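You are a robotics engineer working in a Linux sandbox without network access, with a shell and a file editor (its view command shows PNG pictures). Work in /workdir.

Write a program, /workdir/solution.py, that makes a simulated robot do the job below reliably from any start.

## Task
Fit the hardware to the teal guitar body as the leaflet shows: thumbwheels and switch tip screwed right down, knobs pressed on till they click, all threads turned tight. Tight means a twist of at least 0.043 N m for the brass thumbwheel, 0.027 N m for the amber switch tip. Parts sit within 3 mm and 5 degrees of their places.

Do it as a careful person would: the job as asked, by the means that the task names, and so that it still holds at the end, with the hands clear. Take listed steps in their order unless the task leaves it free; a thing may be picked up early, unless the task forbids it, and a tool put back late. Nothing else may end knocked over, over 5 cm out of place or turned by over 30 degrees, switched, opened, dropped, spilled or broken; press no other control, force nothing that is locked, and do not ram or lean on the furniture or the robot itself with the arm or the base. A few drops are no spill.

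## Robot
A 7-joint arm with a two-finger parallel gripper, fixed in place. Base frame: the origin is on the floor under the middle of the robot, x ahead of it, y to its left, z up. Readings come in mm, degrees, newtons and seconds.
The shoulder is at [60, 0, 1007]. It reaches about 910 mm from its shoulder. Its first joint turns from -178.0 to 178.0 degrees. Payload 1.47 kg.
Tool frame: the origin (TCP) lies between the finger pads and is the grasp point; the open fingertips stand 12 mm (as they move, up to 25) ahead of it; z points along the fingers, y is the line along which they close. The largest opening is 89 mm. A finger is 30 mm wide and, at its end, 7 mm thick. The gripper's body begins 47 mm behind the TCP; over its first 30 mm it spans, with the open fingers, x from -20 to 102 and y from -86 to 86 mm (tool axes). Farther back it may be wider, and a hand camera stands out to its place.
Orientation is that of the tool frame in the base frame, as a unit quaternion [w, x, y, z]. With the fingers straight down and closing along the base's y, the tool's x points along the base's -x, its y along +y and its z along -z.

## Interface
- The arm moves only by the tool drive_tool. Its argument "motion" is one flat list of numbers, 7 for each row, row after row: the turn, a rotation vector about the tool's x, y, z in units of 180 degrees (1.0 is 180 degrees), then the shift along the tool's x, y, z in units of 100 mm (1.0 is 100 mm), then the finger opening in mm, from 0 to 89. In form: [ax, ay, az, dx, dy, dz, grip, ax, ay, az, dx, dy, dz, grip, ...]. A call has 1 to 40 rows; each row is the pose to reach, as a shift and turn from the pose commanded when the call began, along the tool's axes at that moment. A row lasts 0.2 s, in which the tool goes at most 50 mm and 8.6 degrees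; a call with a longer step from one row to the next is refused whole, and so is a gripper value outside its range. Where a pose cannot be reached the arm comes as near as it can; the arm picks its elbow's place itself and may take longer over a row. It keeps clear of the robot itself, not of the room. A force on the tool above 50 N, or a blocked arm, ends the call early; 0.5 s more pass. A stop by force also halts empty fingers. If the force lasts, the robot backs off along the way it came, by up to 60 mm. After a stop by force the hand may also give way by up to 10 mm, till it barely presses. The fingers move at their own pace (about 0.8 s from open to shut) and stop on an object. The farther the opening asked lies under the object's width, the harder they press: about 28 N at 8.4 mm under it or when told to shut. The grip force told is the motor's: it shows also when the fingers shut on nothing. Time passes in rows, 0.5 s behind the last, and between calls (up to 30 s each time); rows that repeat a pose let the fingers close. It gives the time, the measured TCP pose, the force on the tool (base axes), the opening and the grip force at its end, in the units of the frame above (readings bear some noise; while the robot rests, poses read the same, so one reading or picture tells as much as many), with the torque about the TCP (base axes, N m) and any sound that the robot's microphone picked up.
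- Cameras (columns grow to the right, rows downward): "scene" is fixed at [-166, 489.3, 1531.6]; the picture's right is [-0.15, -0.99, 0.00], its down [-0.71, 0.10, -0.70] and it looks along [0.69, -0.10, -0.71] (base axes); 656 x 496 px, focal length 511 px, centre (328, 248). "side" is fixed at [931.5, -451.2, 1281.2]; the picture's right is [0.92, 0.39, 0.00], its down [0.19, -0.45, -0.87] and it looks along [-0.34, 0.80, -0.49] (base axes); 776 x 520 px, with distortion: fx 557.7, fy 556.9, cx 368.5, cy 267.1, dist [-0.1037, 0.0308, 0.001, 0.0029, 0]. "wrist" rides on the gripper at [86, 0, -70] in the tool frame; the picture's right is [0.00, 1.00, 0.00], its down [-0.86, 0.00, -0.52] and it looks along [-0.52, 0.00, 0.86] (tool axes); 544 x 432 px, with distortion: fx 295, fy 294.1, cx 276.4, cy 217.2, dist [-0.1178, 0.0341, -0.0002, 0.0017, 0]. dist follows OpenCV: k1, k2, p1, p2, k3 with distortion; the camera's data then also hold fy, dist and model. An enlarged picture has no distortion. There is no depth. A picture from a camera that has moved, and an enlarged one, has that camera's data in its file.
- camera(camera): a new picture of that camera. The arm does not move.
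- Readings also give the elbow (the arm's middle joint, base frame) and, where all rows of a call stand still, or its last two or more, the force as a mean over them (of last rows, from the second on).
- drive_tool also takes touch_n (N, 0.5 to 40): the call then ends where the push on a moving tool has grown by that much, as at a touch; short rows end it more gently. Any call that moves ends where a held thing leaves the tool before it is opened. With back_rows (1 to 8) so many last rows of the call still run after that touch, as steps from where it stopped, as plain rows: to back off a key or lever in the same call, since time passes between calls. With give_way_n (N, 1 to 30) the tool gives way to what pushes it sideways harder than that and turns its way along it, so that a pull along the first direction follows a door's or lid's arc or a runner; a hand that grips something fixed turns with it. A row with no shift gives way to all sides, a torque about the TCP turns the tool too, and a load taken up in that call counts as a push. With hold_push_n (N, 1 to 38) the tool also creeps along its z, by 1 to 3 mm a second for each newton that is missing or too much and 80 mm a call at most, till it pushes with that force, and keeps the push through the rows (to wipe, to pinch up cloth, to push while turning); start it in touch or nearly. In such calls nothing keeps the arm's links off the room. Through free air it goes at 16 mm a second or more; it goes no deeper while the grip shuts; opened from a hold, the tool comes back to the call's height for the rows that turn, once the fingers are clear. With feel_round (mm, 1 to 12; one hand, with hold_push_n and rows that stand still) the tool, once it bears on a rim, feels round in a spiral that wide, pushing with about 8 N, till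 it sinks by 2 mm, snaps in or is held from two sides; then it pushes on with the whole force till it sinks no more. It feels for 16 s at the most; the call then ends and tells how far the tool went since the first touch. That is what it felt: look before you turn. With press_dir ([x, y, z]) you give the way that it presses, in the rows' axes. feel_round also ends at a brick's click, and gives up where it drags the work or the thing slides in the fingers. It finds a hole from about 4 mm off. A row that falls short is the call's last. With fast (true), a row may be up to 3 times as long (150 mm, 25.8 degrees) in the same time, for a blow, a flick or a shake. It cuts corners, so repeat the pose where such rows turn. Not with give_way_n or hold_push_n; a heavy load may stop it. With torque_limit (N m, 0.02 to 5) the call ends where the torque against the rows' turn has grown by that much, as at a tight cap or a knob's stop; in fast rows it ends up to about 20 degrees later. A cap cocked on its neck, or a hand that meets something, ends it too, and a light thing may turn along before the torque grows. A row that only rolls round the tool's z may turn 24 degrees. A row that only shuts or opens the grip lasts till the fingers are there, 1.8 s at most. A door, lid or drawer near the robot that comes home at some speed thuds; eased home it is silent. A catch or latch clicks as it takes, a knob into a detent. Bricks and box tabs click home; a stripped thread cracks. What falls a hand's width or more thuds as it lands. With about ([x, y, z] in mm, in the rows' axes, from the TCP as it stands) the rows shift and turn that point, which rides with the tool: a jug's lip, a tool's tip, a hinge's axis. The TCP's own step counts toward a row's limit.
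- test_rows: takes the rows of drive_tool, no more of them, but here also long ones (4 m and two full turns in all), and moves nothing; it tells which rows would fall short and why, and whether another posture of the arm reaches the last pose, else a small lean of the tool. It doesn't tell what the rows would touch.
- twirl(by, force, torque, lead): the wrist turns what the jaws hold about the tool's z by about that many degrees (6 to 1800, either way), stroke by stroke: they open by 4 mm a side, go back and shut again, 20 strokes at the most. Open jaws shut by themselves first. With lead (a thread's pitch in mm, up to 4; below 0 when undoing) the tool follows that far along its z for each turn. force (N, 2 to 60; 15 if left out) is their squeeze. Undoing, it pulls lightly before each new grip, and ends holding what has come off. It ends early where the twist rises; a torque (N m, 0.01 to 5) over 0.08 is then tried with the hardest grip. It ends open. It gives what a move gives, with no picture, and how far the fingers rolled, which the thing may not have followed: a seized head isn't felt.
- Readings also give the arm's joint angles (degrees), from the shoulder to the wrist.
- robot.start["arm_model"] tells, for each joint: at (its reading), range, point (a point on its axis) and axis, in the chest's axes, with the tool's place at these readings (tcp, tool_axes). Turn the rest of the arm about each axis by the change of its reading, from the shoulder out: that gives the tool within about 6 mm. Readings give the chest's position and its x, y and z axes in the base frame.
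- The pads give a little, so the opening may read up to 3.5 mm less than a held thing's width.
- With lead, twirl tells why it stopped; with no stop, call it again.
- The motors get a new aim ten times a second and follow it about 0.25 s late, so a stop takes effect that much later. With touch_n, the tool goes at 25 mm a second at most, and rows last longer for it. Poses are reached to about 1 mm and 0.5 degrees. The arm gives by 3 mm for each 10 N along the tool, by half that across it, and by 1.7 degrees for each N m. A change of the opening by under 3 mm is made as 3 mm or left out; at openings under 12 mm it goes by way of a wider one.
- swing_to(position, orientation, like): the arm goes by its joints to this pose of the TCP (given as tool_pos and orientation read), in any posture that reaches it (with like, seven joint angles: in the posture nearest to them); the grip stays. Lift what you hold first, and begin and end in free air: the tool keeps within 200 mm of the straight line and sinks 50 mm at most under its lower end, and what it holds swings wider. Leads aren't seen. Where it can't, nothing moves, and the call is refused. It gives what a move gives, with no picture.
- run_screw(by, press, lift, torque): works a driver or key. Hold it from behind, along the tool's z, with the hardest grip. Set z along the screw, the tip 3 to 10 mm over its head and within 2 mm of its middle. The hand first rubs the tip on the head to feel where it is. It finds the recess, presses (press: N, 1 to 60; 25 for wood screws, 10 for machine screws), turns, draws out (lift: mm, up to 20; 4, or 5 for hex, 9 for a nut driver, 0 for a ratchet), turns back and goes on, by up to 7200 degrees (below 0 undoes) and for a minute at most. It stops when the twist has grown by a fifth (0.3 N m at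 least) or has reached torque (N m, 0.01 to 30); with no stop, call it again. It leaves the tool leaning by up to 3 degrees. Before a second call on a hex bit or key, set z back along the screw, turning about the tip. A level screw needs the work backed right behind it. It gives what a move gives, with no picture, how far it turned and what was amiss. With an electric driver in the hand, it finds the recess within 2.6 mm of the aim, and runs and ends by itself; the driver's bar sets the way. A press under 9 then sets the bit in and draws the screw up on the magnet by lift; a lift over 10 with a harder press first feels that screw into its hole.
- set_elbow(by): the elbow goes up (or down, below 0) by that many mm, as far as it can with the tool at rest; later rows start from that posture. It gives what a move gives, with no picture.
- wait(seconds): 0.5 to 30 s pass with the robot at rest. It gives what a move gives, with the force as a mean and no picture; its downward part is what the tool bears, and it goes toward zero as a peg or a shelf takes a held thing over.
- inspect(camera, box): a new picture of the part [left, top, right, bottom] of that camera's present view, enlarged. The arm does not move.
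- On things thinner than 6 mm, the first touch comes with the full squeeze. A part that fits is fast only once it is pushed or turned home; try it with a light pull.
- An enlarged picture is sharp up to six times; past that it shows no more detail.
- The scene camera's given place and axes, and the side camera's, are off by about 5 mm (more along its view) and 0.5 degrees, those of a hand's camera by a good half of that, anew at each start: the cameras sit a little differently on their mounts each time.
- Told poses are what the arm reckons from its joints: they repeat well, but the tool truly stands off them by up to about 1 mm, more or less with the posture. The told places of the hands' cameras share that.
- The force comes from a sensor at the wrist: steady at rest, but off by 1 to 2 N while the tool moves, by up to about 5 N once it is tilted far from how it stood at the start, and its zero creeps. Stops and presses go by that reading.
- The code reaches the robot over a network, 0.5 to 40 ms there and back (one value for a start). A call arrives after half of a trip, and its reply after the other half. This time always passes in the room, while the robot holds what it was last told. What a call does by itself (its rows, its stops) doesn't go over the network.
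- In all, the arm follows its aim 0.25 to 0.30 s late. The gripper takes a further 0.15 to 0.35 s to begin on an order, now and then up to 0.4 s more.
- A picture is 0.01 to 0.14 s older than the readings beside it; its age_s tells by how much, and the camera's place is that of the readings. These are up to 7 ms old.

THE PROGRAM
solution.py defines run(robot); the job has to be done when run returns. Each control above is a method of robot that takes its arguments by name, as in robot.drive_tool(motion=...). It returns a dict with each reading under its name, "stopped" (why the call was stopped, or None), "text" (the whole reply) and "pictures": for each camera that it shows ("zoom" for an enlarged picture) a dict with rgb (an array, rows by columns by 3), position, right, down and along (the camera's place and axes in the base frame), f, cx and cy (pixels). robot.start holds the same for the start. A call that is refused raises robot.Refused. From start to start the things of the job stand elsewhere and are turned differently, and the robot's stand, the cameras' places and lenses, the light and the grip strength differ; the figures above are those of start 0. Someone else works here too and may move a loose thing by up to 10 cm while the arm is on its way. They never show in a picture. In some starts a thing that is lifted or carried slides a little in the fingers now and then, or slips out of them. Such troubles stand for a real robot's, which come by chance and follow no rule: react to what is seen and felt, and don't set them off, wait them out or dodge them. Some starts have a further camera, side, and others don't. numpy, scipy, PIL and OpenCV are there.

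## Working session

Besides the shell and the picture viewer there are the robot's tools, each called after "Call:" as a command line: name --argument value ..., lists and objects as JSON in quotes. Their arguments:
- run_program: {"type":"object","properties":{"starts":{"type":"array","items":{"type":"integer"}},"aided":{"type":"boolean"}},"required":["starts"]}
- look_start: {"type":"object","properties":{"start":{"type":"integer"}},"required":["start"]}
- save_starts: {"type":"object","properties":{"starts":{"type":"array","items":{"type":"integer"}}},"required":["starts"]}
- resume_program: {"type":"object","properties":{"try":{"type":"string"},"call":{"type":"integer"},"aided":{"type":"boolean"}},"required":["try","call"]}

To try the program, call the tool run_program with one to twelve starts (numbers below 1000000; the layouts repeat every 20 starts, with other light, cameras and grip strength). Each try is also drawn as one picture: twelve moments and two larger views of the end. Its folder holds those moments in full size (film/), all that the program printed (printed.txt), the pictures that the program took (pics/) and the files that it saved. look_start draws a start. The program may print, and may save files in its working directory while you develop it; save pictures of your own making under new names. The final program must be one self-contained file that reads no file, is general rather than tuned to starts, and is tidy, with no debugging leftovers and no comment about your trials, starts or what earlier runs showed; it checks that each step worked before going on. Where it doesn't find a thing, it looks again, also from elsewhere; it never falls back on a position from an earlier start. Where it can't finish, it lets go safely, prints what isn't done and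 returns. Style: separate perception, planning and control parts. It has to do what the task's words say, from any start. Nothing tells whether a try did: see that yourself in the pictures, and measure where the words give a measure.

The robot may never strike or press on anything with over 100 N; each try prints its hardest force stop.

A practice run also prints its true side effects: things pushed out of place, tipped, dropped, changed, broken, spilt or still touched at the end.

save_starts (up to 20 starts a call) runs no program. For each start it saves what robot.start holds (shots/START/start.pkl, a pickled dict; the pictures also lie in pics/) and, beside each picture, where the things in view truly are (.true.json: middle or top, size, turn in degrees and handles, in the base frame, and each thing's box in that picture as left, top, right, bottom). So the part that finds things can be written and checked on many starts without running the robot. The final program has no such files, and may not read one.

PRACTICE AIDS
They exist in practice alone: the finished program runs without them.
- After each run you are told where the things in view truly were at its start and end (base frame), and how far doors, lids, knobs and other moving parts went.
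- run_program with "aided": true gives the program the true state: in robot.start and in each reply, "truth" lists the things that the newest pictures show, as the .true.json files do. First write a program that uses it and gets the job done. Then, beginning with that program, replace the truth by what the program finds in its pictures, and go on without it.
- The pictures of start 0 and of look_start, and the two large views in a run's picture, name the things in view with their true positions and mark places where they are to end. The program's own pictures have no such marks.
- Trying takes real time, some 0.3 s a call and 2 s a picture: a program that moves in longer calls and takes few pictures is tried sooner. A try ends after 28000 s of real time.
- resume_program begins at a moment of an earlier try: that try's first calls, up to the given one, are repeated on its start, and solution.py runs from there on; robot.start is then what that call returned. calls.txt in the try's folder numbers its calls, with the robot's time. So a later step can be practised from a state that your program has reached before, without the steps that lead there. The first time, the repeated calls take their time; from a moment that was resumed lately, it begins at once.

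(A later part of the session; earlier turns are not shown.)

```bash
cd /workdir; cat src/d_control.py
```

```text
# =============================================================================
# Control
# =============================================================================

class Setback(Exception):
    """Something went wrong that another attempt may mend."""


class Cramped(Setback):
    """The arm fell short of a pose."""


class Missing(Setback):
    """A search of the whole table did not turn a part up."""


def reading_pose(reply):
    w, x, y, z = reply['orientation']
    pose = shift(*reply['tool_pos'])
    pose[:3, :3] = Rotation.from_quat([x, y, z, w]).as_matrix()
    return pose


class Arm:
    """Moves the tool by poses in the base frame and keeps the latest readings."""
    GIVE_ALONG, GIVE_ACROSS = 0.3, 0.15     # mm for each newton

    def __init__(self, robot):
        self.robot = robot
        self.kinematics = Kinematics(robot.start)
        self.held = None
        self.clicks = 0
        self.cramped = False    # a move fell short, and the posture has not been renewed since
        self.read(robot.start)
        self.zero = self.wrench
        self.aim = self.pose
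        self.grip = min(89.0, self.opening)

    def read(self, reply):
        self.pose = reading_pose(reply)
        self.joints = np.array(reply['joint angles'])
        self.wrench = np.r_[reply.get('mean force', reply['force']), reply['ft_torque']]
        self.opening = reply['gripper_width']
        self.squeeze = reply['finger_force']
        self.clicks += any(sound in str(reply.get('heard')) for sound in ('snap', 'click'))
        return reply

    @property
    def load(self):
        """The force and the torque on the tool since it was last tared."""
        return self.wrench - self.zero

    def wait(self):
        self.read(self.robot.wait(seconds=0.5))

    def tare(self):
        self.zero = self.wrench

    def follow(self, poses, **options):
        """Sends the poses as rows. Returns whether the tool went the whole way."""
        for first in range(0, len(poses), 40):
            steps = [pose_step(inverse(self.aim) @ pose) for pose in poses[first:first + 40]]
            motion = [float(n) for s in steps for n in (*s[3:] / 180, *s[:3] / 100, self.grip)]
            reply = self.read(self.robot.drive_tool(motion=motion, **options))
            short = 'out of reach' in reply['text']
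            self.aim = self.commanded(self.aim @ step_pose(steps[-1]), reply['text'], short, options)
            if self.held and (self.squeeze < 3 or 'left the tool' in reply['text']):
                self.held = None
                raise Setback('the part slipped out of the fingers')
            if reply['stopped'] or short:
                return False
        return True

    def commanded(self, target, text, short, options):
        """The pose that the robot aims at after a call toward the target."""
        miss = (self.pose - target)[:3, 3]
        if 'now the measured one' in text or 'feel_round' in options:
            return self.pose
        if "on the row's line" in text:
            way = unit((target - self.aim)[:3, 3])
            target = shift(*way * (miss @ way)) @ target
        elif 'hold_push_n' in options:
            target = raised(target, miss[2] - self.GIVE_ALONG * self.load[2])
        miss = np.linalg.norm((self.pose - target)[:3, 3]) - self.GIVE_ALONG * np.linalg.norm(self.wrench[:3])
        strayed = miss > 3 or turn_between(target, self.pose) > 2.5
        return self.pose if strayed and not short else target

    def move(self, target, stride=40.0, rest=0, **options):
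        """Goes straight to the target, by at most stride in a row."""
        return self.follow(straight_rows(self.aim, target, stride) + [target] * rest, **options)

    def travel(self, rows):
        if not self.follow(rows + rows[-1:]):
            self.cramped = True
            raise Cramped('the arm did not get where it was sent')

    def raise_elbow(self):
        for _ in range(3):
            if self.kinematics.elbow_sag(self.joints) < 120:
                break
            reply = self.read(self.robot.set_elbow(by=300))
            self.aim = self.pose
            if reply['stopped'] or 'out of reach' in reply['text']:
                break

    def swing(self, target):
        """Goes to the target by the joints, and arrives with the elbow up."""
        x, y, z, w = Rotation.from_matrix(target[:3, :3]).as_quat().tolist()
        self.read(self.robot.swing_to(position=target[:3, 3].tolist(), orientation=[w, x, y, z],
                                      like=self.kinematics.solve(target).tolist()))
        self.aim, self.cramped = self.pose, False

        self.grip = float(np.clip(opening, 0, 89))
        self.follow([self.aim] * 3)

    def settle(self, target, tries=4):
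        """Corrects the aim till the measured pose is at the target."""
        for _ in range(tries):
            miss = (target - self.pose)[:3, 3]
            if np.hypot(*miss[:2]) < 0.35 and abs(miss[2]) < 1.0:
                break
            self.move(between(self.aim, target @ inverse(self.pose) @ self.aim, 0.7), rest=2)

    def eased(self):
        """The aim, shifted so that the sideways load wanes."""
        return shift(*np.clip(self.GIVE_ACROSS * self.load[:2], -1, 1)) @ self.aim


class Hand:
    """What the fingers do: take, put on, let go, screw and press."""
    SQUEEZE = 6.0       # how far under a part's width the fingers are sent
    STAND_OFF = 50.0

    def __init__(self, arm):
        self.arm = arm
        self.clear = 89.0   # how far the fingers have room to open

    def stand_off(self, tool):
        return shift(*way_up(tool) * self.STAND_OFF) @ tool

    def reach(self, tool):
        """Goes down round a part. Returns whether nothing stopped the fingers well before."""
        arm = self.arm
        arm.tare()
        if not arm.move(tool, stride=4, rest=1, touch_n=4):
            if np.linalg.norm((arm.pose - tool)[:3, 3]) > 2.5:
                return False
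            arm.move(raised(arm.aim, 0.7), rest=1)
        return True

    def touch_down(self):
        """Feels for the floor just under the fingertips, so that they get all the hold that a flat part offers."""
        arm = self.arm
        start = arm.aim
        touched = not arm.move(raised(start, -6), stride=1, touch_n=3)
        arm.move(raised(arm.aim, 0.7) if touched else start, rest=2)

    def close(self, width, extra=0.0):
        arm = self.arm
        arm.set_grip(width - self.SQUEEZE - extra)
        if arm.squeeze < 8:
            arm.wait()
        if arm.squeeze < 8 or abs(arm.opening - width) > 4.5:
            raise Setback('the fingers did not close on the part as they should')

    def take(self, kind, stance, width):
        arm = self.arm
        self.close(width)
        arm.held = Held(kind, inverse(arm.pose) @ stance.part, width, stance)
        self.lift()

    def lift(self):
        """Draws the held part up, unless it is stuck and would take the guitar along."""
        arm = self.arm
        start = arm.aim
        for height in (7, 16):
            arm.move(shift(*way_up(start) * height) @ start, stride=4, rest=2)
            if arm.load[2] < -7:
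                arm.move(start, stride=3, rest=2)
                self.let_go()
                raise Setback('the part is stuck')

    def let_go(self):
        arm = self.arm
        arm.held = None
        arm.set_grip(self.clear)
        arm.move(self.stand_off(arm.aim), stride=15, rest=1)

    def sink(self, level):
        """Lowers the tool toward the level while it gives way; returns the height that is left."""
        arm = self.arm
        for count in range(5):
            before = arm.pose[2, 3]
            arm.move(raised(arm.eased(), level - 2.5 - arm.aim[2, 3]), stride=2, touch_n=5)
            arm.wait()
            if arm.pose[2, 3] < level or count and before - arm.pose[2, 3] < 0.5:
                break
        return arm.pose[2, 3] - level

    def feel(self):
        """Searches for the way in with a part that stands on a rim or a post."""
        arm = self.arm
        arm.follow([arm.aim] * 3, hold_push_n=8, feel_round=4, press_dir=(-arm.aim[2, :3]).tolist())

    def push(self):
        """Pushes a part that has entered, and lets its guides lead the hand."""
        arm = self.arm
        arm.follow([arm.aim] * 8, hold_push_n=8, give_way_n=1, press_dir=(-arm.aim[2, :3]).tolist())

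    def rub(self):
        """Circles a little under a light load, so that a part slips off a ledge."""
        arm = self.arm
        part = arm.aim @ arm.held.pose
        middle = shift(*part[:3, 3] + (0, 0, (arm.load[2] - 3) * arm.GIVE_ALONG))
        rows = [middle @ turn(z=twist) @ shift(*offset) @ shift(*-part[:3, 3]) @ arm.aim
                for twist in (0.6, -0.6) for offset in circle_points(1.2, 0, count=8)]
        arm.follow(rows + [middle @ shift(*-part[:3, 3]) @ arm.aim] * 2)

    def put_on(self, tool, depth, slack):
        """Lowers the held part by the depth to this pose of the tool, and helps it on if it catches.

        Returns the height that is left. Up to the slack, it needs no help.
        """
        arm = self.arm
        above = raised(tool, depth + 3)
        if not arm.move(above, stride=5, rest=2, touch_n=5):
            return np.inf
        arm.settle(above)
        arm.tare()
        left = self.sink(tool[2, 3])
        log('left', left, 'slack', slack) #dev
        remedies = ((self.rub, self.push) if left < 3.5 else
                    (self.push, self.feel, self.push) if left < depth - 1.7 else
                    (self.feel, self.push, self.feel))
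        for remedy in remedies:
            if left > slack:
                remedy()
                arm.move(raised(arm.aim, 1.5), rest=2)
                left = self.sink(tool[2, 3])
                log('left after', remedy.__name__, left) #dev
        return left

    def stroke(self, start, joint, stride):
        """Rows that roll the tool from the start till its last joint stands at this angle."""
        angle = joint - self.arm.joints[6]
        return [start @ turn(z=turned) for turned in np.linspace(0, angle, int(abs(angle) / stride) + 2)]

    def screw(self, kind, grip_point):
        """Turns a part down its thread, stroke by stroke, till it is tight."""
        arm, width = self.arm, kind.holds[0].width
        if not self.reach(tool_pose(grip_point, camera_side(arm.aim))):
            raise Setback(f'the fingers do not get round the {kind.name}')
        for _ in range(14):
            rows = self.stroke(tool_pose(grip_point, camera_side(arm.aim)), -115, 20)
            arm.follow(rows + rows[-1:] * 2)
            arm.tare()
            self.close(width)
            grip_point = grip_point + (arm.eased() - arm.aim)[:3, 3]
            if not arm.follow(self.stroke(arm.aim, 105, 15)[1:], hold_push_n=3, torque_limit=0.05):
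                if self.tighten(kind, width):
                    return self.let_go()
            arm.set_grip(self.clear)
        raise Setback('the thread did not get tight')

    def tighten(self, kind, width):
        """Turns on in small steps with the hardest grip. Returns whether the twist is ample."""
        arm = self.arm
        self.close(width, extra=3)
        slack = 0
        while slack < 6 and arm.joints[6] < 160:
            arm.follow([arm.aim @ turn(z=4)] * 3)
            twist = arm.load[5]
            slack += twist < 0.035
            if twist > 2.5 * kind.twist:
                arm.wait()
                if (twist + arm.load[5]) / 2 > 2.5 * kind.twist:
                    return True
        return False

    def slide(self, way):
        """Pushes what stands beside the fingers gently this way. Returns how far they went."""
        arm = self.arm
        start = arm.pose
        arm.move(shift(*way) @ arm.aim, stride=3, rest=2, touch_n=15)
        gone = (arm.pose - start)[:3, 3]
        arm.move(shift(*-4 * unit(way)) @ arm.aim, rest=1)
        return gone

    def press(self, tool):
        """Presses with the shut fingertips, which meet the part at this pose, till it clicks."""
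        arm = self.arm
        clicks = arm.clicks
        arm.move(raised(tool, 4), stride=15, rest=2)
        arm.settle(raised(tool, 4))
        arm.tare()
        arm.move(raised(arm.aim, -9), stride=1, touch_n=2)
        for _ in range(20):
            if arm.clicks > clicks or arm.load[2] > 45:
                break
            arm.move(raised(arm.eased(), -1.0), rest=2)
        arm.move(self.stand_off(arm.aim), stride=10, rest=1)
        return arm.clicks > clicks


class Camera:
    """The hand's camera, with the error of its mount once that is known."""

    def __init__(self, arm):
        self.arm = arm
        self.wide = View(arm.robot.start['pictures']['wrist'])
        self.told_mount = inverse(arm.pose) @ self.wide.told
        self.error = np.eye(4)

    @property
    def mount(self):
        return self.told_mount @ self.error

    def look(self, points=None):
        """A picture that is enlarged as far as it still holds the points."""
        size = self.wide.size
        low, high = np.zeros(2), size
        if points is not None:
            pixels = self.wide.pixels(apply(inverse(self.arm.pose @ self.mount), points))
            pixels = pixels.clip(0, size)
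            half = size / 2 * np.clip((np.ptp(pixels, axis=0) / size).max(), 1 / 6, 1)
            middle = np.clip((pixels.min(0) + pixels.max(0)) / 2, half, size - half)
            low, high = middle - half, middle + half
        reply = self.arm.robot.inspect(camera='wrist', box=[int(n) for n in (*low, *high)])
        return View(reply['pictures']['zoom'], self.error,
                    [(fingers_shape(round(self.arm.opening)), self.arm.pose)])

    def look_at(self, shape, pose, margin):
        return self.look(apply(pose, shape.bounds(margin)))

    def look_past(self, points):
        """A picture in which what the hand holds counts as being in the way."""
        held = self.arm.held
        return self.look(points).behind([(held.kind.shape, self.arm.pose @ held.pose)] if held else [])

    def look_ahead(self):
        """A picture of the middle two thirds of the camera's field."""
        return self.look(apply(self.arm.pose @ self.mount, box_corners((-180, 180), (-150, 110), (280,))))

    def calibrate(self):
        """Finds the error of the mount from pictures of the open fingers. Returns whether it could."""
        arm = self.arm
        views = [self.look(apply(arm.pose, box_corners((-18, 18), (side * 41, side * 58), (-15, 18))))
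                 for side in (-1, 1)]
        for view in views:
            view.blockers = []
        fit = fit_shape(fingertips_shape(arm.opening), arm.pose, views, [1e-3] * 6, search=8,
                        mount_doubt=(3, 3, 3, 0.25, 0.25, 0.25))
        log('fingers', pose_step(inverse(views[0].told) @ views[0].pose), fit.score) #dev
        if fit.score > 0.3:
            self.error = inverse(views[0].told) @ views[0].pose
        return fit.score > 0.3
```

```bash
cd /workdir; cat src/e_job.py
```

```text
# =============================================================================
# The job
# =============================================================================

class Job:
    ATTEMPTS, SEARCHES = 14, 3      # for each step
    HOVER = 32.0    # how high over the guitar's top a part is held to be looked at
    BOARD_SPOTS = ((345, -55), (345, 55)), ((-315, 55), (-315, -55))
    SEARCH_SPOTS = (*BOARD_SPOTS[0], *BOARD_SPOTS[1], (-250, -130), (-480, 0), (-330, 220), (-110, -40),
                    (50, 190), (90, 0), (50, -130), (300, -130), (500, 0), (350, 220))

    def __init__(self, robot):
        self.robot = robot
        self.arm = Arm(robot)
        self.kinematics = self.arm.kinematics
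        self.hand = Hand(self.arm)
        self.camera = Camera(self.arm)
        self.bench = None
        self.done = set()
        self.bumps = []     # where the fingers met something on their way to the present part
        self.last_seen = None   # where the search for the present part begins, if not at the boards
        self.slant = 0      # changes after each setback, so that things are seen from elsewhere

    # ---- moving and looking

    def planner(self, without=None):
        """A planner for the bench as it is, but for the part that is to be taken."""
        bench = self.bench
        relief = bench.relief([thing for thing in bench.loose if thing is not without])
        if without:
            relief.add(bench.rack_of(without) + self.bumps)
        return Planner(self.kinematics, relief)

    def go(self, target):
        arm = self.arm
        if arm.cramped or abs(arm.joints[4]) > 125:
            self.unwind()
        arm.raise_elbow()
        points = [hand_points(round(arm.opening)), hand_points(round(arm.grip))]
        points += [arm.held.points] if arm.held else []
        arm.travel(self.planner().way(arm.aim, target, np.vstack(points)))

    def unwind(self):
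        """Brings the arm back to its usual posture, high over the table and toward the guitar."""
        arm, kinematics = self.arm, self.kinematics
        arm.move(raised(arm.aim, 40), stride=20)
        high = raised(kinematics.drawn_in(arm.aim), max(0, USUAL_TABLE + 300 - arm.aim[2, 3]))
        arm.move(high, stride=30)
        bearing = kinematics.bearing(self.bench.guitar[:3, 3])
        position = apply(shift(*kinematics.shoulder[:2], high[2, 3]) @ turn(z=bearing), (420, 0, 0))
        try:
            arm.swing(tool_pose(position, bearing, 15))
        except self.robot.Refused:
            arm.follow(kinematics.arc(arm.aim, tool_pose(position, bearing, 15)))

    def face(self, point, distance, yaw=None, slant=0):
        """Brings the open hand's camera over the point. Returns whether the arm can."""
        for other in (0, 1):
            pose = self.planner().viewpoint(self.camera.mount, point, distance, yaw, self.slant + slant + other)
            if pose is not None:
                self.arm.grip = 89.0
                with suppress(Cramped):
                    self.go(pose)
                    return True
        return False

    # ---- finding the guitar and the parts

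    def guitar_spots(self):
        """Where the fixed cameras show something teal, and then all round the robot."""
        level = USUAL_TABLE + BODY_HEIGHT
        for name in [name for name in ('scene', 'side') if name in self.robot.start['pictures']]:
            picture = self.robot.camera(camera=name)['pictures'][name]
            yield from (pose[:3, 3] for pose in teal_bodies([View(picture)], level))
        for bearing in (0, 35, -35, 70, -70):
            yield apply(turn(z=bearing), (500, 0, level))

    def locate_guitar(self):
        """The guitar's pose, from an overview and then from close by."""
        arm = self.arm
        for spot in self.guitar_spots():
            pose = aimed_pose(self.camera.mount, spot, 380, self.kinematics.bearing(spot), 28)
            if self.kinematics.strain(pose) == np.inf:
                continue
            arm.move(raised(arm.aim, max(0, spot[2] + 200 - arm.aim[2, 3])))
            arm.swing(pose)
            arm.wait()
            rough = find_guitar(self.camera.look(), spot[2])
            log('overview', rough and (pose_step(rough.pose), rough.score)) #dev
            if rough and rough.score > 0.5:
                fit = self.measure_guitar(rough.pose)
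                if fit.score > 0.45:
                    return fit.pose
        raise Setback('the guitar is not to be seen')

    def measure_guitar(self, guess):
        arm, camera = self.arm, self.camera
        pose = tool_pose(apply(guess, (-60, 10, 90)), heading(guess[:3, 1]), 10)
        if self.bench:
            self.go(pose)
        else:
            arm.travel(self.kinematics.arc(arm.aim, pose))
            if not camera.calibrate():
                arm.move(arm.aim @ turn(z=20), rest=1)
                camera.calibrate()
        views = [camera.look_past(apply(guess, box_corners(*ranges, (0, 20))))
                 for ranges in (((-140, 110), (-115, 50)), ((-115, 25), (-50, 50)))]
        shape = self.bench.assembly() if self.bench else GUITAR
        fit = fit_shape(shape, guess, views, (5, 5, 8, 0.01, 0.01, 2), search=12)
        log('guitar', pose_step(fit.pose), fit.score) #dev
        return fit

    def relocate_guitar(self):
        fit = self.measure_guitar(self.bench.guitar)
        self.bench.guitar = fit.pose if fit.score > 0.55 else self.locate_guitar()

    def survey(self):
        """Finds the two boards and the parts on them."""
        bench, pairs = self.bench, []
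        for spots in self.BOARD_SPOTS:
            views = [self.camera.look_ahead() for spot in spots if self.face(
                apply(bench.guitar, (*spot, -BODY_HEIGHT)), 280, heading(bench.guitar[:3, 1]))]
            board = find_board(views, bench.table)
            bench.boards += [] if board is None else [board]
            pairs += [views] if views else []
        for views in pairs:
            bench.update(views)
        log('survey', len(bench.boards), bench) #dev

    def look_round(self, point, kind, slant=0):
        """Notes the parts round the point, and searches hard for a missing one of this kind."""
        if self.face(point, 260, slant=slant):
            view = self.camera.look_ahead()
            self.bench.update([view])
            if self.bench.lacks(kind):
                self.bench.seek(kind, view)
            log('round', point, self.bench) #dev

    def examine(self, thing):
        """Looks at a part from close by. Returns it as measured, with the picture, or None."""
        bench, found, view = self.bench, None, None
        for slant in range(1 + (thing.score > bench.SURE)):
            if not found and self.face(thing.middle, 220, slant=slant):
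                view = self.camera.look_at(thing.kind.shape, thing.pose, 10).behind(bench.blockers())
                found = bench.measure_again(thing, [view])
                log('examine', thing, found) #dev
                show('examine', [view], found) #dev
                found = found if found and found.score > 0.55 else None
        bench.loose = [other for other in bench.loose if other is not thing and not (found and found.rivals(other))]
        bench.refuted += [] if found else [thing]
        if view:
            bench.update([self.camera.look_ahead()], keep=found)
        if found:
            bench.confirm(found)
        return found and (found, view)

    def find(self, step):
        """A loose part for the step that has just been seen from close by, with that picture."""
        bench = self.bench
        spots = [apply(bench.guitar, (*spot, -BODY_HEIGHT / 2)) for spot in self.SEARCH_SPOTS]
        for _ in range(len(spots) + 1):
            while bench.best(step):
                self.last_seen = bench.best(step).middle
                sighting = self.examine(bench.best(step))
                if sighting:
                    return sighting
            if self.last_seen is not None:
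                spots.sort(key=lambda spot: np.linalg.norm(spot - self.last_seen))
            if spots:
                self.look_round(spots.pop(0), step.kind)
        bench.refuted.clear()
        raise Missing(f'no {step.kind.name} is to be seen')

    # ---- taking and putting

    def plan(self, thing, step):
        guitar = self.bench.guitar
        transfer = self.planner(thing).route(thing, guitar @ step.seat(step.kind.rest), guitar)
        if not transfer:
            self.bumps.clear()
            confirmed = [self.examine(other) for other in self.bench.doubts() if other is not thing]
            if all(confirmed):
                self.make_room(thing)
            raise Setback(f'the fingers cannot get at the {thing.kind.name}')
        log('plan', transfer) #dev
        return transfer

    def make_room(self, thing):
        """Slides the guitar a little away from a part that lies close beside it."""
        arm, bench = self.arm, self.bench
        shove = thing.middle[2] < bench.guitar[2, 3] - 10 and self.planner().shove(bench.guitar, thing.middle)
        if not shove:
            return
        tool, inward = shove
        length = min(20, 40 - np.linalg.norm(bench.guitar[:3, 3] - bench.first_place))
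        if length > 5:
            arm.grip = self.hand.clear = 0.0
            self.go(self.hand.stand_off(tool))
            if self.hand.reach(tool):
                bench.guitar = shift(*self.hand.slide((6 + length) * inward) - 6 * inward) @ bench.guitar
            self.hand.let_go()
            self.relocate_guitar()

    def stand_over(self, stance):
        self.arm.grip = self.hand.clear = stance.opening
        self.go(self.hand.stand_off(stance.tool))

    def pick(self, step):
        """Takes a part for the step and returns its transfer; None if it lies in its place already."""
        bench, kind = self.bench, step.kind
        seen, first_view = self.find(step)
        if bench.sits(step, seen, kind.rest):
            bench.loose.remove(seen)
            return None
        self.stand_over(self.plan(seen, step).take)
        view = self.camera.look_at(kind.shape, seen.pose, 10).behind(bench.blockers())
        thing = bench.measure_again(seen, [first_view, view])
        log('measured', thing) #dev
        show('take', [first_view, view], thing) #dev
        if not thing or thing.score < 0.6 * seen.score:
            raise Setback(f'the {kind.name} is no longer where it was')
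        bench.loose[bench.loose.index(seen)] = thing
        transfer = self.plan(thing, step)
        self.stand_over(transfer.take)
        if not self.hand.reach(transfer.take.tool):
            self.bumps += [apply(self.arm.pose, sole) for sole in fingertip_soles(self.arm.opening)]
            raise Setback(f'the fingers met something beside the {kind.name}')
        if transfer.grasp.shallow:
            self.hand.touch_down()
        bench.loose.remove(thing)
        self.hand.take(kind, transfer.take, transfer.grasp.width)
        bench.obstacles += bench.rack_of(thing)
        self.bumps.clear()
        return transfer

    def lay_down(self, stance):
        arm = self.arm
        self.go(raised(stance.tool, 12))
        self.hand.clear = stance.opening
        arm.wait()
        arm.tare()
        self.hand.sink(stance.tool[2, 3] - 8)
        self.bench.add(arm.held.thing(arm.pose))
        self.hand.let_go()

    def put_aside(self):
        """Lays the held part on a free spot of the guitar's top."""
        planner, held = self.planner(), self.arm.held
        part = self.arm.pose @ held.pose
        stances = (planner.putting(held, raised(stage, height)) for height in (0, 6, 12)
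                   for stage in planner.stages(held.kind, part, self.bench.guitar))
        self.lay_down(next(filter(None, stances), held.origin))

    def hover(self, stance):
        """Holds the part over its place, a little aside so that the camera sees both."""
        tool = raised(stance.tool, self.bench.guitar[2, 3] + self.HOVER - stance.part[2, 3])
        aside = apply(turn(z=camera_side(tool)), (-12 - 20 * max(0, tool[2, 0]), 0, 0))
        tool = shift(*aside) @ tool
        points = np.vstack([hand_points(round(self.arm.opening)), self.arm.held.points])
        self.go(raised(tool, max(0, 5 - self.planner().relief.clearance(apply(tool, points), 4))))

    def measure_grip(self):
        arm, held = self.arm, self.arm.held
        view = self.camera.look_at(held.kind.shape, arm.pose @ held.pose, 7)
        fit = fit_held(held, arm.pose, view)
        show('held', [view], Thing(held.kind, fit.pose)) #dev
        if fit.score < 0.35:
            raise Setback(f'the {held.kind.name} does not sit in the fingers as it should')
        held.pose = inverse(arm.pose) @ fit.pose

    def put(self, step, stance):
        """Carries the held part to its place, puts it on and lets go."""
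        arm, bench, kind = self.arm, self.bench, step.kind
        for _ in range(4):
            self.hover(stance)
            self.measure_grip()
            view = self.camera.look_past(apply(bench.guitar @ step.seat(kind.rest), kind.shape.bounds(20)))
            lost = not bench.track_guitar(view)
            if lost:
                self.relocate_guitar()
            seat = bench.guitar @ step.seat(kind.rest) if lost else bench.measure_seat(step, view)
            planned, stance = stance, self.planner().putting(arm.held, seat, stance.part)
            if not stance:
                break
            if lost or turn_between(planned.tool, stance.tool) > 20:
                continue
            self.hand.clear = stance.opening
            tool = raised(stance.tool, seat[2, 3] - stance.part[2, 3])
            proud = max(0, stance.part[2, 3] - seat[2, 3] - stance.clearance)   # the fingertips land first
            if self.hand.put_on(tool, kind.entry - kind.rest, proud + 1.1) < proud + 2.2:
                return self.hand.let_go()
            self.hand.lift()
        raise Setback(f'the {kind.name} did not go onto its place')

    def look_at_place(self, step, height):
        """The part at the step's place as seen from here, or None; and whether the guitar was there."""
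        bench, shape = self.bench, step.kind.shape
        view = self.camera.look_at(shape, bench.guitar @ step.seat(height), 22)
        there = bench.track_guitar(view.behind([(shape, bench.guitar @ step.seat(height))]), step)
        return bench.measure_mounted(step, height, view), there

    def is_seated(self, step, height, facing=True):
        """Whether the step's part is in its place; in doubt it is looked at from elsewhere."""
        bench = self.bench
        thing, there = self.look_at_place(step, height) if facing else (None, True)
        for _ in range(2):
            if thing and bench.sits(step, thing, height):
                break
            if not there:
                self.relocate_guitar()
            if self.face(apply(bench.guitar, (*step.place, height)), 170):
                thing, there = self.look_at_place(step, height)
            if there:
                break
        if thing and bench.sits(step, thing, height):
            bench.fitted[step] = bench.snug(step, thing)
            return True
        bench.fitted.pop(step, None)
        if thing:
            bench.add(thing)
        return False

    def screw_down(self, step):
        kind = step.kind
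        width = kind.holds[0].width
        fingertips = kind.home + min(3, kind.shape.high[2] - 5.5)
        point = apply(self.bench.guitar, (*step.place, fingertips + fingertip_reach(width)))
        self.arm.grip = self.hand.clear = width + 10
        self.go(tool_pose(point + (0, 0, 25), self.kinematics.bearing(point) + 110))
        self.hand.screw(kind, point)
        if not self.is_seated(step, kind.home):
            raise Setback(f'the {kind.name} is not right down')

    def press_on(self, step):
        kind = step.kind
        point = apply(self.bench.guitar, (*step.place, kind.rest + kind.shape.high[2] + fingertip_reach(0)))
        tool = tool_pose(point, self.kinematics.bearing(point))
        self.arm.grip = self.hand.clear = 0.0
        self.go(raised(tool, 15))
        if not self.hand.press(tool):
            raise Setback(f'the {kind.name} did not click')
        if not self.is_seated(step, kind.rest, facing=False):
            raise Setback(f'the {kind.name} has left its shaft')

    # ---- the steps

    def recover(self, step):
        """Frees the hand, and looks where the part has got to and whether a lost one lies in its way."""
        arm, bench, kind = self.arm, self.bench, step.kind
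        self.slant += 1
        bench.mishandled.add(kind)
        place = apply(bench.guitar, (*step.place, 0))
        self.last_seen = np.r_[arm.pose[:2, 3], place[2] - BODY_HEIGHT / 2]
        held = arm.held
        if held:
            self.put_aside()
        else:
            self.hand.let_go()
        near = np.hypot(*(self.last_seen - place)[:2]) < 60
        if near and (not held or bench.wanted(kind) > 1) and self.is_seated(step, kind.rest, facing=False):
            return
        for slant, spot in enumerate((self.last_seen, self.last_seen, place, self.last_seen, place)):
            if bench.lacks(kind) or slant == 0 and not held:
                self.look_round(spot, kind, slant)

    def do(self, step):
        """Does a step of the leaflet, and tries again after each setback."""
        troubled, searches, clicks = False, 0, self.arm.clicks
        for _ in range(self.ATTEMPTS):
            log('=====', step.kind.name, step.place) #dev
            try:
                if troubled:
                    self.recover(step)
                    troubled = False
                if step not in self.bench.fitted:
                    transfer = self.pick(step)
                    if transfer and transfer.staged:
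                        self.lay_down(transfer.put)
                        continue
                    if transfer:
                        self.put(step, transfer.put)
                    if not self.is_seated(step, step.kind.rest):
                        raise Setback(f'the {step.kind.name} does not sit in its place')
                if step.kind.twist:
                    self.screw_down(step)
                if step.kind.clicks and self.arm.clicks == clicks:
                    self.press_on(step)
                self.done.add(step)
                self.slant, self.last_seen = 0, None
                return
            except Exception as setback:
                print(f'Trying again: {setback}.')
                log('' if isinstance(setback, Setback) else 'FAULT ' + traceback.format_exc()) #dev
                troubled, searches = True, searches + isinstance(setback, Missing)
                if searches == self.SEARCHES:
                    break
        raise Setback(f'the {step.kind.name} could not be fitted')

    def review(self):
        """Looks once more at the parts that nothing holds down, and fits again what has left its place."""
        facing = self.face(apply(self.bench.guitar, (-10, 0, 0)), 210)
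        for step in STEPS:
            if step.kind in UNFASTENED and not self.is_seated(step, step.kind.home, facing):
                self.done.discard(step)
                self.do(step)

    def work(self):
        self.bench = Bench(self.locate_guitar())
        self.survey()
        for step in STEPS:
            self.do(step)
        log('REVIEW') #dev
        self.review()

    def withdraw(self):
        """Lays down what the hand holds, and takes the hand clear of the work."""
        arm = self.arm
        if arm.held:
            self.put_aside()
        elif arm.squeeze > 3:
            self.hand.let_go()
        arm.move(raised(arm.aim, max(0, USUAL_TABLE + 220 - arm.aim[2, 3])), rest=1)


def run(robot):
    job = Job(robot)
    for task in (job.work, job.withdraw):
        try:
            task()
        except Exception as setback:
            print(f'Stopped: {setback}.')
            log('' if isinstance(setback, Setback) else 'FAULT ' + traceback.format_exc()) #dev
    missing = [step.kind.name for step in STEPS if step not in job.done]
    print('Not done: ' + ', '.join(missing) + '.' if missing else 'All the hardware is fitted.')
```

```bash
cd /workdir; cat dev/L; echo; cat dev/f1.py; echo; cat dev/harness.py; echo; grep -n "Trying\|=====\|Stopped\|Not done\|DROP\|drop" runs/053_start70/log.txt | cut -c1-200 | tail -50
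```

```text
#!/usr/bin/env python3
"""usage: L run from to [width] [-q]  log lines between two calls; truth only where it changed; -q: no plain call lines"""
import sys,glob,re,ast
q='-q' in sys.argv; A=[a for a in sys.argv[1:] if a!='-q']
d=sorted(glob.glob(f'/workdir/runs/*{A[0]}'))[-1]; a,b=int(A[1]),int(A[2]); W=int(A[3]) if len(A)>3 else 220
n=0; seen=[]
for l in open(d+'/log.txt'):
    l=l.rstrip()
    m=re.match(r'   \[(\d+)\]',l)
    if m: n=int(m.group(1))
    if l.startswith('   [T]'):
        k=int(l.split()[1]); body=l.split(None,2)[2] if len(l.split())>2 else ''
        items=[(x,(int(p),int(r),int(z)),int(y),int(t)) for x,p,r,z,y,t in re.findall(r"(\S+) (-?\d+),(-?\d+),(-?\d+) y(-?\d+) t(\d+)",body)]
        items+=[(x.split()[-1][:6],(round(float(p)),round(float(r)),round(float(z))),round(float(y)),int(t)) for x,p,r,z,y,t in re.findall(r"'name': '([^']+)', 'centre': \[(\S+), (\S+), (\S+)\], 'size': \[[^\]]*\], 'yaw': (\S+), 'tilt': (\d+)",body)]
        new=[i for i in items if not any(i[0]==s[0] and max(abs(u-v) for u,v in zip(i[1],s[1]))<=1 and abs(i[3]-s[3])<2 and (abs(i[2]-s[2])<3 or i[0] in('thumbw','knob') ) for s in seen)]
        seen+=new
        if new and a<=k<=b and k>1: print('  T',k,' | '.join(f"{i[0]} {i[1][0]},{i[1][1]},{i[1][2]} y{i[2]} t{i[3]}" for i in new)[:W])
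        continue
    if a<=n<=b:
        if q and m and "['" not in l: continue
        l=re.sub(r'(\d\.\d\d)\d+',r'\1',l.strip()); l=re.sub('  +',' ',l); l=re.sub(r' q\[[^\]]*\]','',l) if W<300 else l
        print(l[:W])


# ---------------- fault injection: each part is let go once on its way
import random
_travel=Arm.travel; DROPPED=set(); CUR=[None]
_do2=Job.do
def _do3(self,step): CUR[0]=step; return _do2(self,step)
Job.do=_do3
def _faulty(self,rows):
    if not self.held or CUR[0] in DROPPED or len(rows)<6: return _travel(self,rows)
    DROPPED.add(CUR[0]); rnd=random.Random(int(self.pose[0,3]*977+self.joints[6]*31)); k=rnd.randint(1,len(rows)); rows=(rows+rows[-1:]*4)[:min(k+3,40)]
    wide=min(89,self.held.width+14); steps=[pose_step(inverse(self.aim)@p) for p in rows]
    motion=[float(n) for i,s in enumerate(steps) for n in (*s[3:]/180,*s[:3]/100,self.grip if i<k else wide)]
    log('INJECT',self.held.kind.name,k,len(rows))
    self.read(self.robot.drive_tool(motion=motion)); self.aim=self.pose; self.grip=self.clear=wide; self.held=None
    JOB[0].hand.clear=wide
    raise Setback('(injected) slipped')
Arm.travel=_faulty



# ---------------- development harness (not part of the final program)
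import pickle, time, sys, os, traceback
np.set_printoptions(suppress=True,precision=2,linewidth=170)
SKIP=('mean force',"joints allow a turn about the tool's z of",'time','tool_pos','orientation','force','ft_torque','gripper_width','finger_force','joint angles','elbow','chest position','chest axes')
LOG=open('log.txt','w',buffering=1)
_print=print
def log(*a): _print(*a,file=LOG)
def print(*a):
    _print(*a); log('!!!',*a,'@',SPY[0].n)
def truth_text(truth):
    things=truth['things'] if isinstance(truth,dict) else truth
    try: return ' | '.join(f"{t['name'].split()[-1][:6]} {','.join(str(round(c)) for c in t['centre'])} y{t.get('yaw',0):.0f} t{t.get('tilt',0)}" for t in things if 'centre' in t)
    except Exception: return str(truth)[:3000]
class Spy:
    def __init__(s,robot): s.r=robot; s.start=robot.start; s.Refused=robot.Refused; s.n=0; s.truth=robot.start.get('truth')
    def __getattr__(s,name):
        def call(**kw):
            s.n+=1
            r=getattr(s.r,name)(**kw)
            if r.get('truth'): s.truth=r['truth']; log('   [T]',s.n,truth_text(s.truth))
            if 'tool_pos' in r and name not in('inspect','camera'):
                k={a:(b if a!='motion' else f'{len(b)//7}r g{b[-1]:.1f}') for a,b in kw.items() if a not in('position','orientation','like','press_dir','seconds')}
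                extra=[l.split('; the commanded')[0].replace('the force on the tool changed by as much as was asked','touch') for l in r['text'].split('\n') if l.split(':')[0] not in SKIP]
                log(f"   [{s.n}] {name[:5]} {' '.join(f'{a}={round(b,2)}' if a!='motion' else b for a,b in k.items())} t{r['time']} p{r['tool_pos']} F{r['force']} T{r['ft_torque'][2]} w{r['gripper_width']}/{r['finger_force']} q{np.round(r['joint angles']).astype(int).tolist()}".replace(', ',','),extra or '')
            return r
        return call
def overlay(view,items):
    im=view.image[:,:,::-1].astype(np.uint8).copy()
    for shape,pose in items:
        m=visible_edges(shape,pose,view)
        if m is None: continue
        m=match_edges(m,0.5)
        ok=m.found&(abs(m.misfit(pose))<0.5+0.2*m.scale)
        for u,o in zip(view.project(apply(pose,m.points)),ok):
            cv2.circle(im,(int(u[0]*16),int(u[1]*16)),14,(255,0,255) if o else (255,255,0),-1,cv2.LINE_AA,4)
    return im
SPY=[None]; JOB=[None]
def show(tag,views,item):
    items=[] if not item else [(item.kind.shape,item.pose)] if isinstance(item,Thing) else [item]
    for k,v in enumerate(views): cv2.imwrite(f'o{SPY[0].n:04d}_{tag}{k}.jpg',overlay(v,items),[1,90])
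def _thing(t):
    G=JOB[0].bench.guitar; m=apply(inverse(G),t.middle); s=f"{t.kind.name.split()[-1][:5]}{t.kind.colour[0]*('pickup'==t.kind.name.split()[-1])}({m[0]:.1f},{m[1]:.1f},{m[2]:.1f} t{tilt(t.pose):.0f} s{t.score:.2f})"
    return s
Thing.__repr__=_thing
Bench.__repr__=lambda b:' '.join(map(repr,b.loose))
def _transfer(r):
    kin=JOB[0].kinematics; lo=apply(r.grasp.tool,box_corners((-15,15),(0,),(fingertip_reach(r.grasp.width),)))[:,2].min()
    return f"{'STAGED '*r.staged}w{r.grasp.width:.0f} f{lo:.1f} c{r.cost:.1f} o{r.take.opening}/{r.put.opening} p{np.degrees(np.arcsin(r.take.tool[2,0])):.0f}/{np.degrees(np.arcsin(r.put.tool[2,0])):.0f} r{kin.roll(r.take.tool):.0f}/{kin.roll(r.put.tool):.0f} at {r.take.tool[:3,3]}"
Transfer.__repr__=_transfer
_init=Job.__init__
def _job_init(self,robot): _init(self,robot); JOB[0]=self
Job.__init__=_job_init
_do=Job.do
def _job_do(self,step):
    b=self.bench
    pickle.dump(dict(n=SPY[0].n,G=b.guitar,boards=b.boards,obst=b.obstacles,loose=[(KINDS.index(t.kind),t.pose,t.score) for t in b.loose],fitted={STEPS.index(s):p for s,p in b.fitted.items()},error=self.camera.error,aim=self.arm.aim,grip=self.arm.grip),open(f'state{STEPS.index(step)}.pkl','wb'))
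    log('STATE',STEPS.index(step),'call',SPY[0].n,'cpu',round(time.process_time()))
    return _do(self,step)
Job.do=_job_do
_run=run
def run(robot):
    SPY[0]=Spy(robot)
    try: _run(SPY[0])
    except Exception: print(traceback.format_exc())
    log('cpu',round(time.process_time()))
def resume(robot,path,steps):
    r=SPY[0]=Spy(robot); d=pickle.load(open(path,'rb')); r.n=d['n']-1
    r.start=dict(r.start); r.start['pictures']=dict(r.start.get('pictures') or {},**r.camera(camera='wrist')['pictures'])
    r.start.setdefault('arm_model',pickle.load(open('/workdir/shots/0/start.pkl','rb'))['arm_model']); r.start['pictures'].setdefault('scene',None)
    j=Job(r); b=j.bench=Bench(d['G']); b.boards=d['boards']; b.obstacles=d['obst']; b.loose=[Thing(KINDS[k],p,s) for k,p,s in d['loose']]; b.fitted={STEPS[k]:p for k,p in d['fitted'].items()}
    j.camera.error=d['error']; j.arm.aim=d['aim']; j.arm.grip=d['grip']; j.done=set(b.fitted)
    try:
        for k in steps: j.do(STEPS[k])
    except Exception: print(traceback.format_exc())
    return j

34:===== thumbwheel (-52, 37)
63:!!! Trying again: (injected) slipped. @ 29
65:===== thumbwheel (-52, 37)
203:===== thumbwheel (-52, -37)
232:!!! Trying again: (injected) slipped. @ 103
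234:===== thumbwheel (-52, -37)
364:===== black pickup (0, 0)
391:!!! Trying again: (injected) slipped. @ 173
393:===== black pickup (0, 0)
468:===== gold pickup (85, 0)
495:!!! Trying again: (injected) slipped. @ 217
497:===== gold pickup (85, 0)
572:===== pickup ring (0, 0)
599:!!! Trying again: (injected) slipped. @ 261
601:===== pickup ring (0, 0)
683:===== pickup ring (85, 0)
710:!!! Trying again: (injected) slipped. @ 299
712:===== pickup ring (85, 0)
808:===== bridge (-52, 0)
837:!!! Trying again: (injected) slipped. @ 338
839:===== bridge (-52, 0)
899:===== tailpiece (-102, 0)
926:!!! Trying again: (injected) slipped. @ 375
928:===== tailpiece (-102, 0)
986:===== control plate (-80, -105)
1013:!!! Trying again: (injected) slipped. @ 411
1015:===== control plate (-80, -105)
1054:!!! Trying again: the fingers did not close on the part as they should. @ 428
1056:===== control plate (-80, -105)
1099:!!! Trying again: the fingers did not close on the part as they should. @ 447
1101:===== control plate (-80, -105)
1121:!!! Trying again: the fingers cannot get at the control plate. @ 456
1123:===== control plate (-80, -105)
1143:!!! Trying again: the fingers cannot get at the control plate. @ 465
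1145:===== control plate (-80, -105)
1165:!!! Trying again: the fingers cannot get at the control plate. @ 474
1167:===== control plate (-80, -105)
1187:!!! Trying again: the fingers cannot get at the control plate. @ 483
1189:===== control plate (-80, -105)
1209:!!! Trying again: the fingers cannot get at the control plate. @ 492
1211:===== control plate (-80, -105)
1231:!!! Trying again: the fingers cannot get at the control plate. @ 501
1233:!!! Stopped: the control plate could not be fitted. @ 501
1237:!!! Not done: control plate, switch tip, knob, knob. @ 502
```

```bash
cd /workdir; sed -n 1,330p src/a_geometry.py
```

```text
"""Fits the hardware to the guitar body in the order of the leaflet.

Lengths are in mm, angles in degrees, and poses are 4 x 4 matrices in the base
frame. The file has five parts: geometry, perception, planning, control, the job.
"""
import copy
import itertools
from contextlib import suppress
from dataclasses import dataclass, replace
from functools import cached_property, lru_cache

import cv2
import numpy as np
from scipy.ndimage import gaussian_filter1d
from scipy.spatial import ConvexHull
from scipy.spatial.transform import Rotation


# =============================================================================
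# Geometry: poses, and the shapes of the guitar, its hardware and the hand
# =============================================================================

def shift(x=0.0, y=0.0, z=0.0):
    pose = np.eye(4)
    pose[:3, 3] = x, y, z
    return pose


def turn(x=0.0, y=0.0, z=0.0):
    """The pose that turns by this rotation vector."""
    pose = np.eye(4)
    pose[:3, :3] = Rotation.from_rotvec([x, y, z], degrees=True).as_matrix()
    return pose


def step_pose(step):
    """The pose for six numbers: a shift, then a rotation vector."""
    return shift(*step[:3]) @ turn(*step[3:])


def pose_step(pose):
    return np.r_[pose[:3, 3], Rotation.from_matrix(pose[:3, :3]).as_rotvec(degrees=True)]


def inverse(pose):
    back = np.eye(4)
    back[:3, :3] = pose[:3, :3].T
    back[:3, 3] = -pose[:3, :3].T @ pose[:3, 3]
    return back


def raised(pose, height):
    return shift(z=height) @ pose


def apply(pose, points):
    return np.asarray(points, float) @ pose[:3, :3].T + pose[:3, 3]


def turn_between(start, end):
    """The angle by which one pose is turned against the other."""
    return float(np.linalg.norm(pose_step(inverse(start) @ end)[3:]))


def unit(vectors):
    return vectors / (np.linalg.norm(vectors, axis=-1, keepdims=True) + 1e-12)


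def wrap(angle, period=360.0):
    return (angle + period / 2) % period - period / 2


def heading(vector):
    return float(np.degrees(np.arctan2(vector[1], vector[0])))


def tilt(pose):
    """The angle between the pose's z axis and straight up."""
    return float(np.degrees(np.arccos(np.clip(pose[2, 2], -1, 1))))


def upright(pose, level=None):
    """The pose without its tilt, and at this level."""
    return shift(*pose[:2, 3], pose[2, 3] if level is None else level) @ turn(z=heading(pose[:3, 0]))


def box_corners(*ranges):
    return np.array(list(itertools.product(*ranges)), float)


def surface_points(ranges, spacing):
    axes = [np.linspace(a, b, int(abs(b - a) / spacing) + 2) for a, b in ranges]
    points = box_corners(*axes)
    return points[np.any([np.isin(points[:, k], ranges[k]) for k in range(3)], axis=0)]


def circle_points(radius, z, centre=(0, 0), count=48):
    angle = np.linspace(0, 2 * np.pi, count, endpoint=False)
    return np.c_[centre[0] + radius * np.cos(angle), centre[1] + radius * np.sin(angle),
                 np.full(count, float(z))]


def rectangle_points(half_x, half_y, z, centre=(0, 0)):
    signs = np.array([(-1, -1), (1, -1), (1, 1), (-1, 1)])
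    return np.c_[signs * (half_x, half_y) + centre, np.full(4, float(z))]


def turned_points(profile, centre=(0, 0)):
    """Points of the solid that a profile of (radius, z) pairs sweeps about z."""
    return np.vstack([circle_points(radius, z, centre, 40) for radius, z in profile])


def resample(corners, spacing, least=12):
    """Evenly spaced points of a closed polygon, with its direction at each."""
    sides = np.roll(corners, -1, axis=0) - corners
    lengths = np.linalg.norm(sides, axis=1)
    ends = np.cumsum(lengths)
    count = max(least, int(ends[-1] / spacing))
    along = (np.arange(count) + 0.5) * ends[-1] / count
    side = np.searchsorted(ends, along)
    directions = unit(sides[side])
    return corners[side] + directions * (along - ends[side] + lengths[side])[:, None], directions


class Solid:
    """The convex hull of some points."""

    def __init__(self, points):
        hull = ConvexHull(points)
        self.points = hull.points[hull.vertices]
        self.planes = np.unique(np.round(hull.equations, 5), axis=0)
        self.centre = (self.points.min(0) + self.points.max(0)) / 2
        self.radius = np.linalg.norm(self.points - self.centre, axis=1).max()

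    def contains(self, points):
        return (points @ self.planes[:, :3].T + self.planes[:, 3]).max(1) < 0.1

    def silhouette(self, eye, spacing):
        along = unit(self.centre - eye)
        across = unit(np.cross(along, np.eye(3)[np.argmin(abs(along))]))
        rays = self.points - eye
        flat = np.c_[rays @ across, rays @ np.cross(along, across)] / (rays @ along)[:, None]
        order = cv2.convexHull((flat * 1000).astype(np.float32), returnPoints=False)
        return resample(self.points[order.ravel()], spacing)

    def hides(self, points, eye, margin):
        """Which points the solid, grown by the margin, hides from the eye."""
        rays = eye - points
        miss = np.linalg.norm(np.cross(self.centre - points, unit(rays)), axis=1)
        hidden = miss < self.radius + 2 * abs(margin)
        if hidden.any():
            height = points[hidden] @ self.planes[:, :3].T + self.planes[:, 3] - margin
            slope = rays[hidden] @ self.planes[:, :3].T
            cross = -height / np.where(abs(slope) < 1e-9, 1e-9, slope)
            enter = np.where(slope <= -1e-9, cross, 0).max(1).clip(0)
            hidden[hidden] = enter < np.where(slope > -1e-9, cross, 1).min(1).clip(None, 1)
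        return hidden


class Shape:
    """A rigid thing as it shows in pictures: creases, and solids with silhouettes."""

    def __init__(self, creases=(), rounded=(), solids=(), spacing=1.5):
        samples = [resample(np.asarray(crease, float), spacing) for crease in creases]
        self.points = np.vstack([s[0] for s in samples] + [np.zeros((0, 3))])
        self.directions = np.vstack([s[1] for s in samples] + [np.zeros((0, 3))])
        self.rounded = [Solid(points) for points in rounded]
        self.solids = self.rounded + [Solid(points) for points in solids]
        self.spacing = spacing
        points = np.vstack([self.points] + [solid.points for solid in self.solids])
        self.low, self.high = points.min(0), points.max(0)
        self.middle = (self.low + self.high) / 2

    def hides(self, points, eye, margin):
        hidden = np.zeros(len(points), bool)
        for solid in self.solids:
            hidden |= solid.hides(points, eye, margin)
        return hidden

    def bounds(self, margin=0.0):
        """The corners of the box round the shape."""
        return box_corners(*zip(self.low - margin, self.high + margin))

    @cached_property
    def shell(self):
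        """Points all over the box round the shape."""
        return surface_points(list(zip(self.low, self.high)), 3)

    def underside(self, lay):
        """Points spread over the face on which the shape stands, in this pose on the level 0."""
        halves = apply(lay, self.bounds()).max(0)[:2] - 0.1
        points = box_corners(*[np.linspace(-half, half, int(half) + 1) for half in halves], (2,))
        inside = [solid.contains(apply(inverse(lay), points)) for solid in self.solids]
        return points[np.any(inside, axis=0)] * (1, 1, 0)

    @cached_property
    def core(self):
        """Points well inside the solids."""
        return np.vstack([(s.centre + share * (s.points - s.centre))[::1 + len(s.points) // 16]
                          for s in self.solids if s.radius > 8 for share in (0.2, 0.4, 0.55, 0.7)])

    def contour(self, eye):
        """The edge points seen from the eye, and the edges' directions there."""
        outlines = [solid.silhouette(eye, self.spacing) for solid in self.rounded]
        points = np.vstack([self.points] + [o[0] for o in outlines])
        directions = np.vstack([self.directions] + [o[1] for o in outlines])
        seen = ~self.hides(points, eye, -0.15)
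        return points[seen], directions[seen]


class Assembly:
    """Shapes that are fixed to one another, each with its pose."""

    def __init__(self, members):
        self.members = members

    def contour(self, eye):
        contours = []
        for member in self.members:
            shape, pose = member
            points, directions = shape.contour(apply(inverse(pose), eye))
            points, directions = apply(pose, points), directions @ pose[:3, :3].T
            seen = ~hidden_by([other for other in self.members if other is not member], points, eye)
            contours.append((points[seen], directions[seen]))
        return tuple(map(np.vstack, zip(*contours)))


def hidden_by(blockers, points, eye):
    """Which points lie behind any of the shapes, each given with its pose."""
    hidden = np.zeros(len(points), bool)
    for shape, pose in blockers:
        back = inverse(pose)
        hidden[~hidden] = shape.hides(apply(back, points[~hidden]), apply(back, eye), 0.7)
    return hidden


def box_creases(half_x, half_y, height):
    return [rectangle_points(half_x, half_y, z) for z in (0, height)]


def bar_shape(half_x, half_y, height, holes, hole_radius, studs=()):
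    creases = box_creases(half_x, half_y, height)
    creases += [circle_points(hole_radius, height, (0, y)) for y in holes]
    block = box_corners((-half_x, half_x), (-half_y, half_y), (0, height))
    return Shape(creases, rounded=studs, solids=[block])


def pickup_shape():
    ball = 2 * unit(box_corners(*[np.linspace(-1, 1, 6)] * 3))
    cover = (box_corners((-17, 17), (-33, 33), (2, 24))[:, None] + ball).reshape(-1, 3)
    poles = [circle_points(2.4, 26.3, (x, y)) for x in (-9, 9) for y in range(-25, 26, 10)]
    return Shape(poles, rounded=[cover])


def ring_shape():
    walls = [box_corners((s * 19.75, s * 23.5), (-46, 46), (0, 7.4)) for s in (-1, 1)]
    walls += [box_corners((-23.5, 23.5), (s * 35.75, s * 46), (0, 7.4)) for s in (-1, 1)]
    return Shape(box_creases(23.4, 45.9, 7.4) + box_creases(19.75, 35.75, 7.4), solids=walls)


# The guitar's frame lies on its top, in the middle of the bridge pickup's cavity,
# with x toward the neck.
USUAL_TABLE = 740.0
BODY_HEIGHT = 42.0
BOARD_HEIGHT = 8.0
CAVITIES = ((0, 0), (85, 0))
NECK_POCKET = rectangle_points(30, 27, -16, (155, 0))
BRIDGE_POSTS = ((-52, 37), (-52, -37))
TAIL_STUDS = ((-102, 41), (-102, -41))
POT_SHAFTS = ((-80, -105), (-130, -105))
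SWITCH_POST = (-30, -105)
FLANK = [(-200, 0), (-199, 30), (-195, 62), (-188, 89), (-174, 115), (-151, 140), (-120, 158),
         (-90, 162), (-60, 159), (-30, 150), (2, 136), (34, 115), (47, 111), (61, 111),
         (76, 113), (138, 134), (155, 136)]
HORNS = [(184, 133), (214, 122), (227, 105), (221, 94), (188, 80), (166, 58), (166, 46),
         (184, 29), (184, -29), (164, -52), (170, -78), (186, -94), (190, -104), (186, -119),
         (170, -133)]
OUTLINE = np.array([(x, y, 0) for x, y in FLANK + HORNS] + [(x, -y, 0) for x, y in FLANK[:0:-1]],
                   float)


def guitar_shape():
    creases, rounded, solids = [], [], []
    for centre in CAVITIES:
        creases += [rectangle_points(19.85, 35.85, -1.2, centre), rectangle_points(17.7, 33.7, -12, centre)]
        rims = [rectangle_points(19.85 + out, 35.85 + out, z, centre)
                for out, z in ((0, -16), (0, -1.2), (1.2, 0), (9, 0))]
        solids += [np.vstack([rim[[k - 1, k]] for rim in rims]) for k in range(4)]
    for centre in BRIDGE_POSTS:
        creases.append(circle_points(5, 4, centre))
        rounded.append(turned_points([(2, 4), (2, 23), (0.6, 24)], centre))
    for centre in TAIL_STUDS:
        creases += [circle_points(r, z, centre) for r, z in ((7, 3), (3.45, 19.4), (2, 21))]
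        solids.append(turned_points([(3.45, 3), (3.45, 19.4), (2, 21)], centre))
    for centre in POT_SHAFTS:
        creases += [circle_points(r, z, centre) for r, z in ((4.5, 2.8), (3, 15.9), (2, 17))]
        solids.append(turned_points([(3, 3), (3, 15.9), (2, 17)], centre))
    creases += [circle_points(r, z, SWITCH_POST) for r, z in ((4.5, 2.8), (3, 8), (1, 18))]
    rounded.append(turned_points([(2, 8), (2, 16.7), (1, 18)], SWITCH_POST))
    solids.append(turned_points([(3, 3), (3, 8)], SWITCH_POST))
    return Shape(creases, rounded, solids)


LEAFLET_ZONE = box_corners((-170, 280), (215, 400), (0, 240))
LEAFLET_FOOT = box_corners((-170, 280), (190, 400), (-BODY_HEIGHT,))
TABLE_ZONE = rectangle_points(800, 400, -BODY_HEIGHT, (0, 185))
GUITAR = guitar_shape()
GUITAR_TOP = Shape([OUTLINE] + [rectangle_points(20.4, 36.4, 0, c) for c in CAVITIES], spacing=5.0)
BOARD = Shape([rectangle_points(80, 120, BOARD_HEIGHT)], spacing=5.0)


@dataclass(frozen=True)
class Hold:
    """Two parallel faces by which the fingers can take a part."""
    width: float            # from one face to the other
    length: float
    heights: tuple          # from where to where the faces reach over the part's underside
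    lengthwise: bool = False    # the fingers close along the part's y, not along its x
    offset: float = 0.0     # from the part's middle, along the line of closing
    cost: float = 0.0

    @property
    def levels(self):
        return np.arange(self.heights[0] + 0.25, self.heights[1], 0.5)


LAY_TURNS = turn(), turn(x=180), turn(y=90), turn(y=-90), turn(x=90), turn(x=-90)
UPRIGHT, UPSIDE_DOWN, SIDES, ENDS = 0, 1, (2, 3), (4, 5)
```

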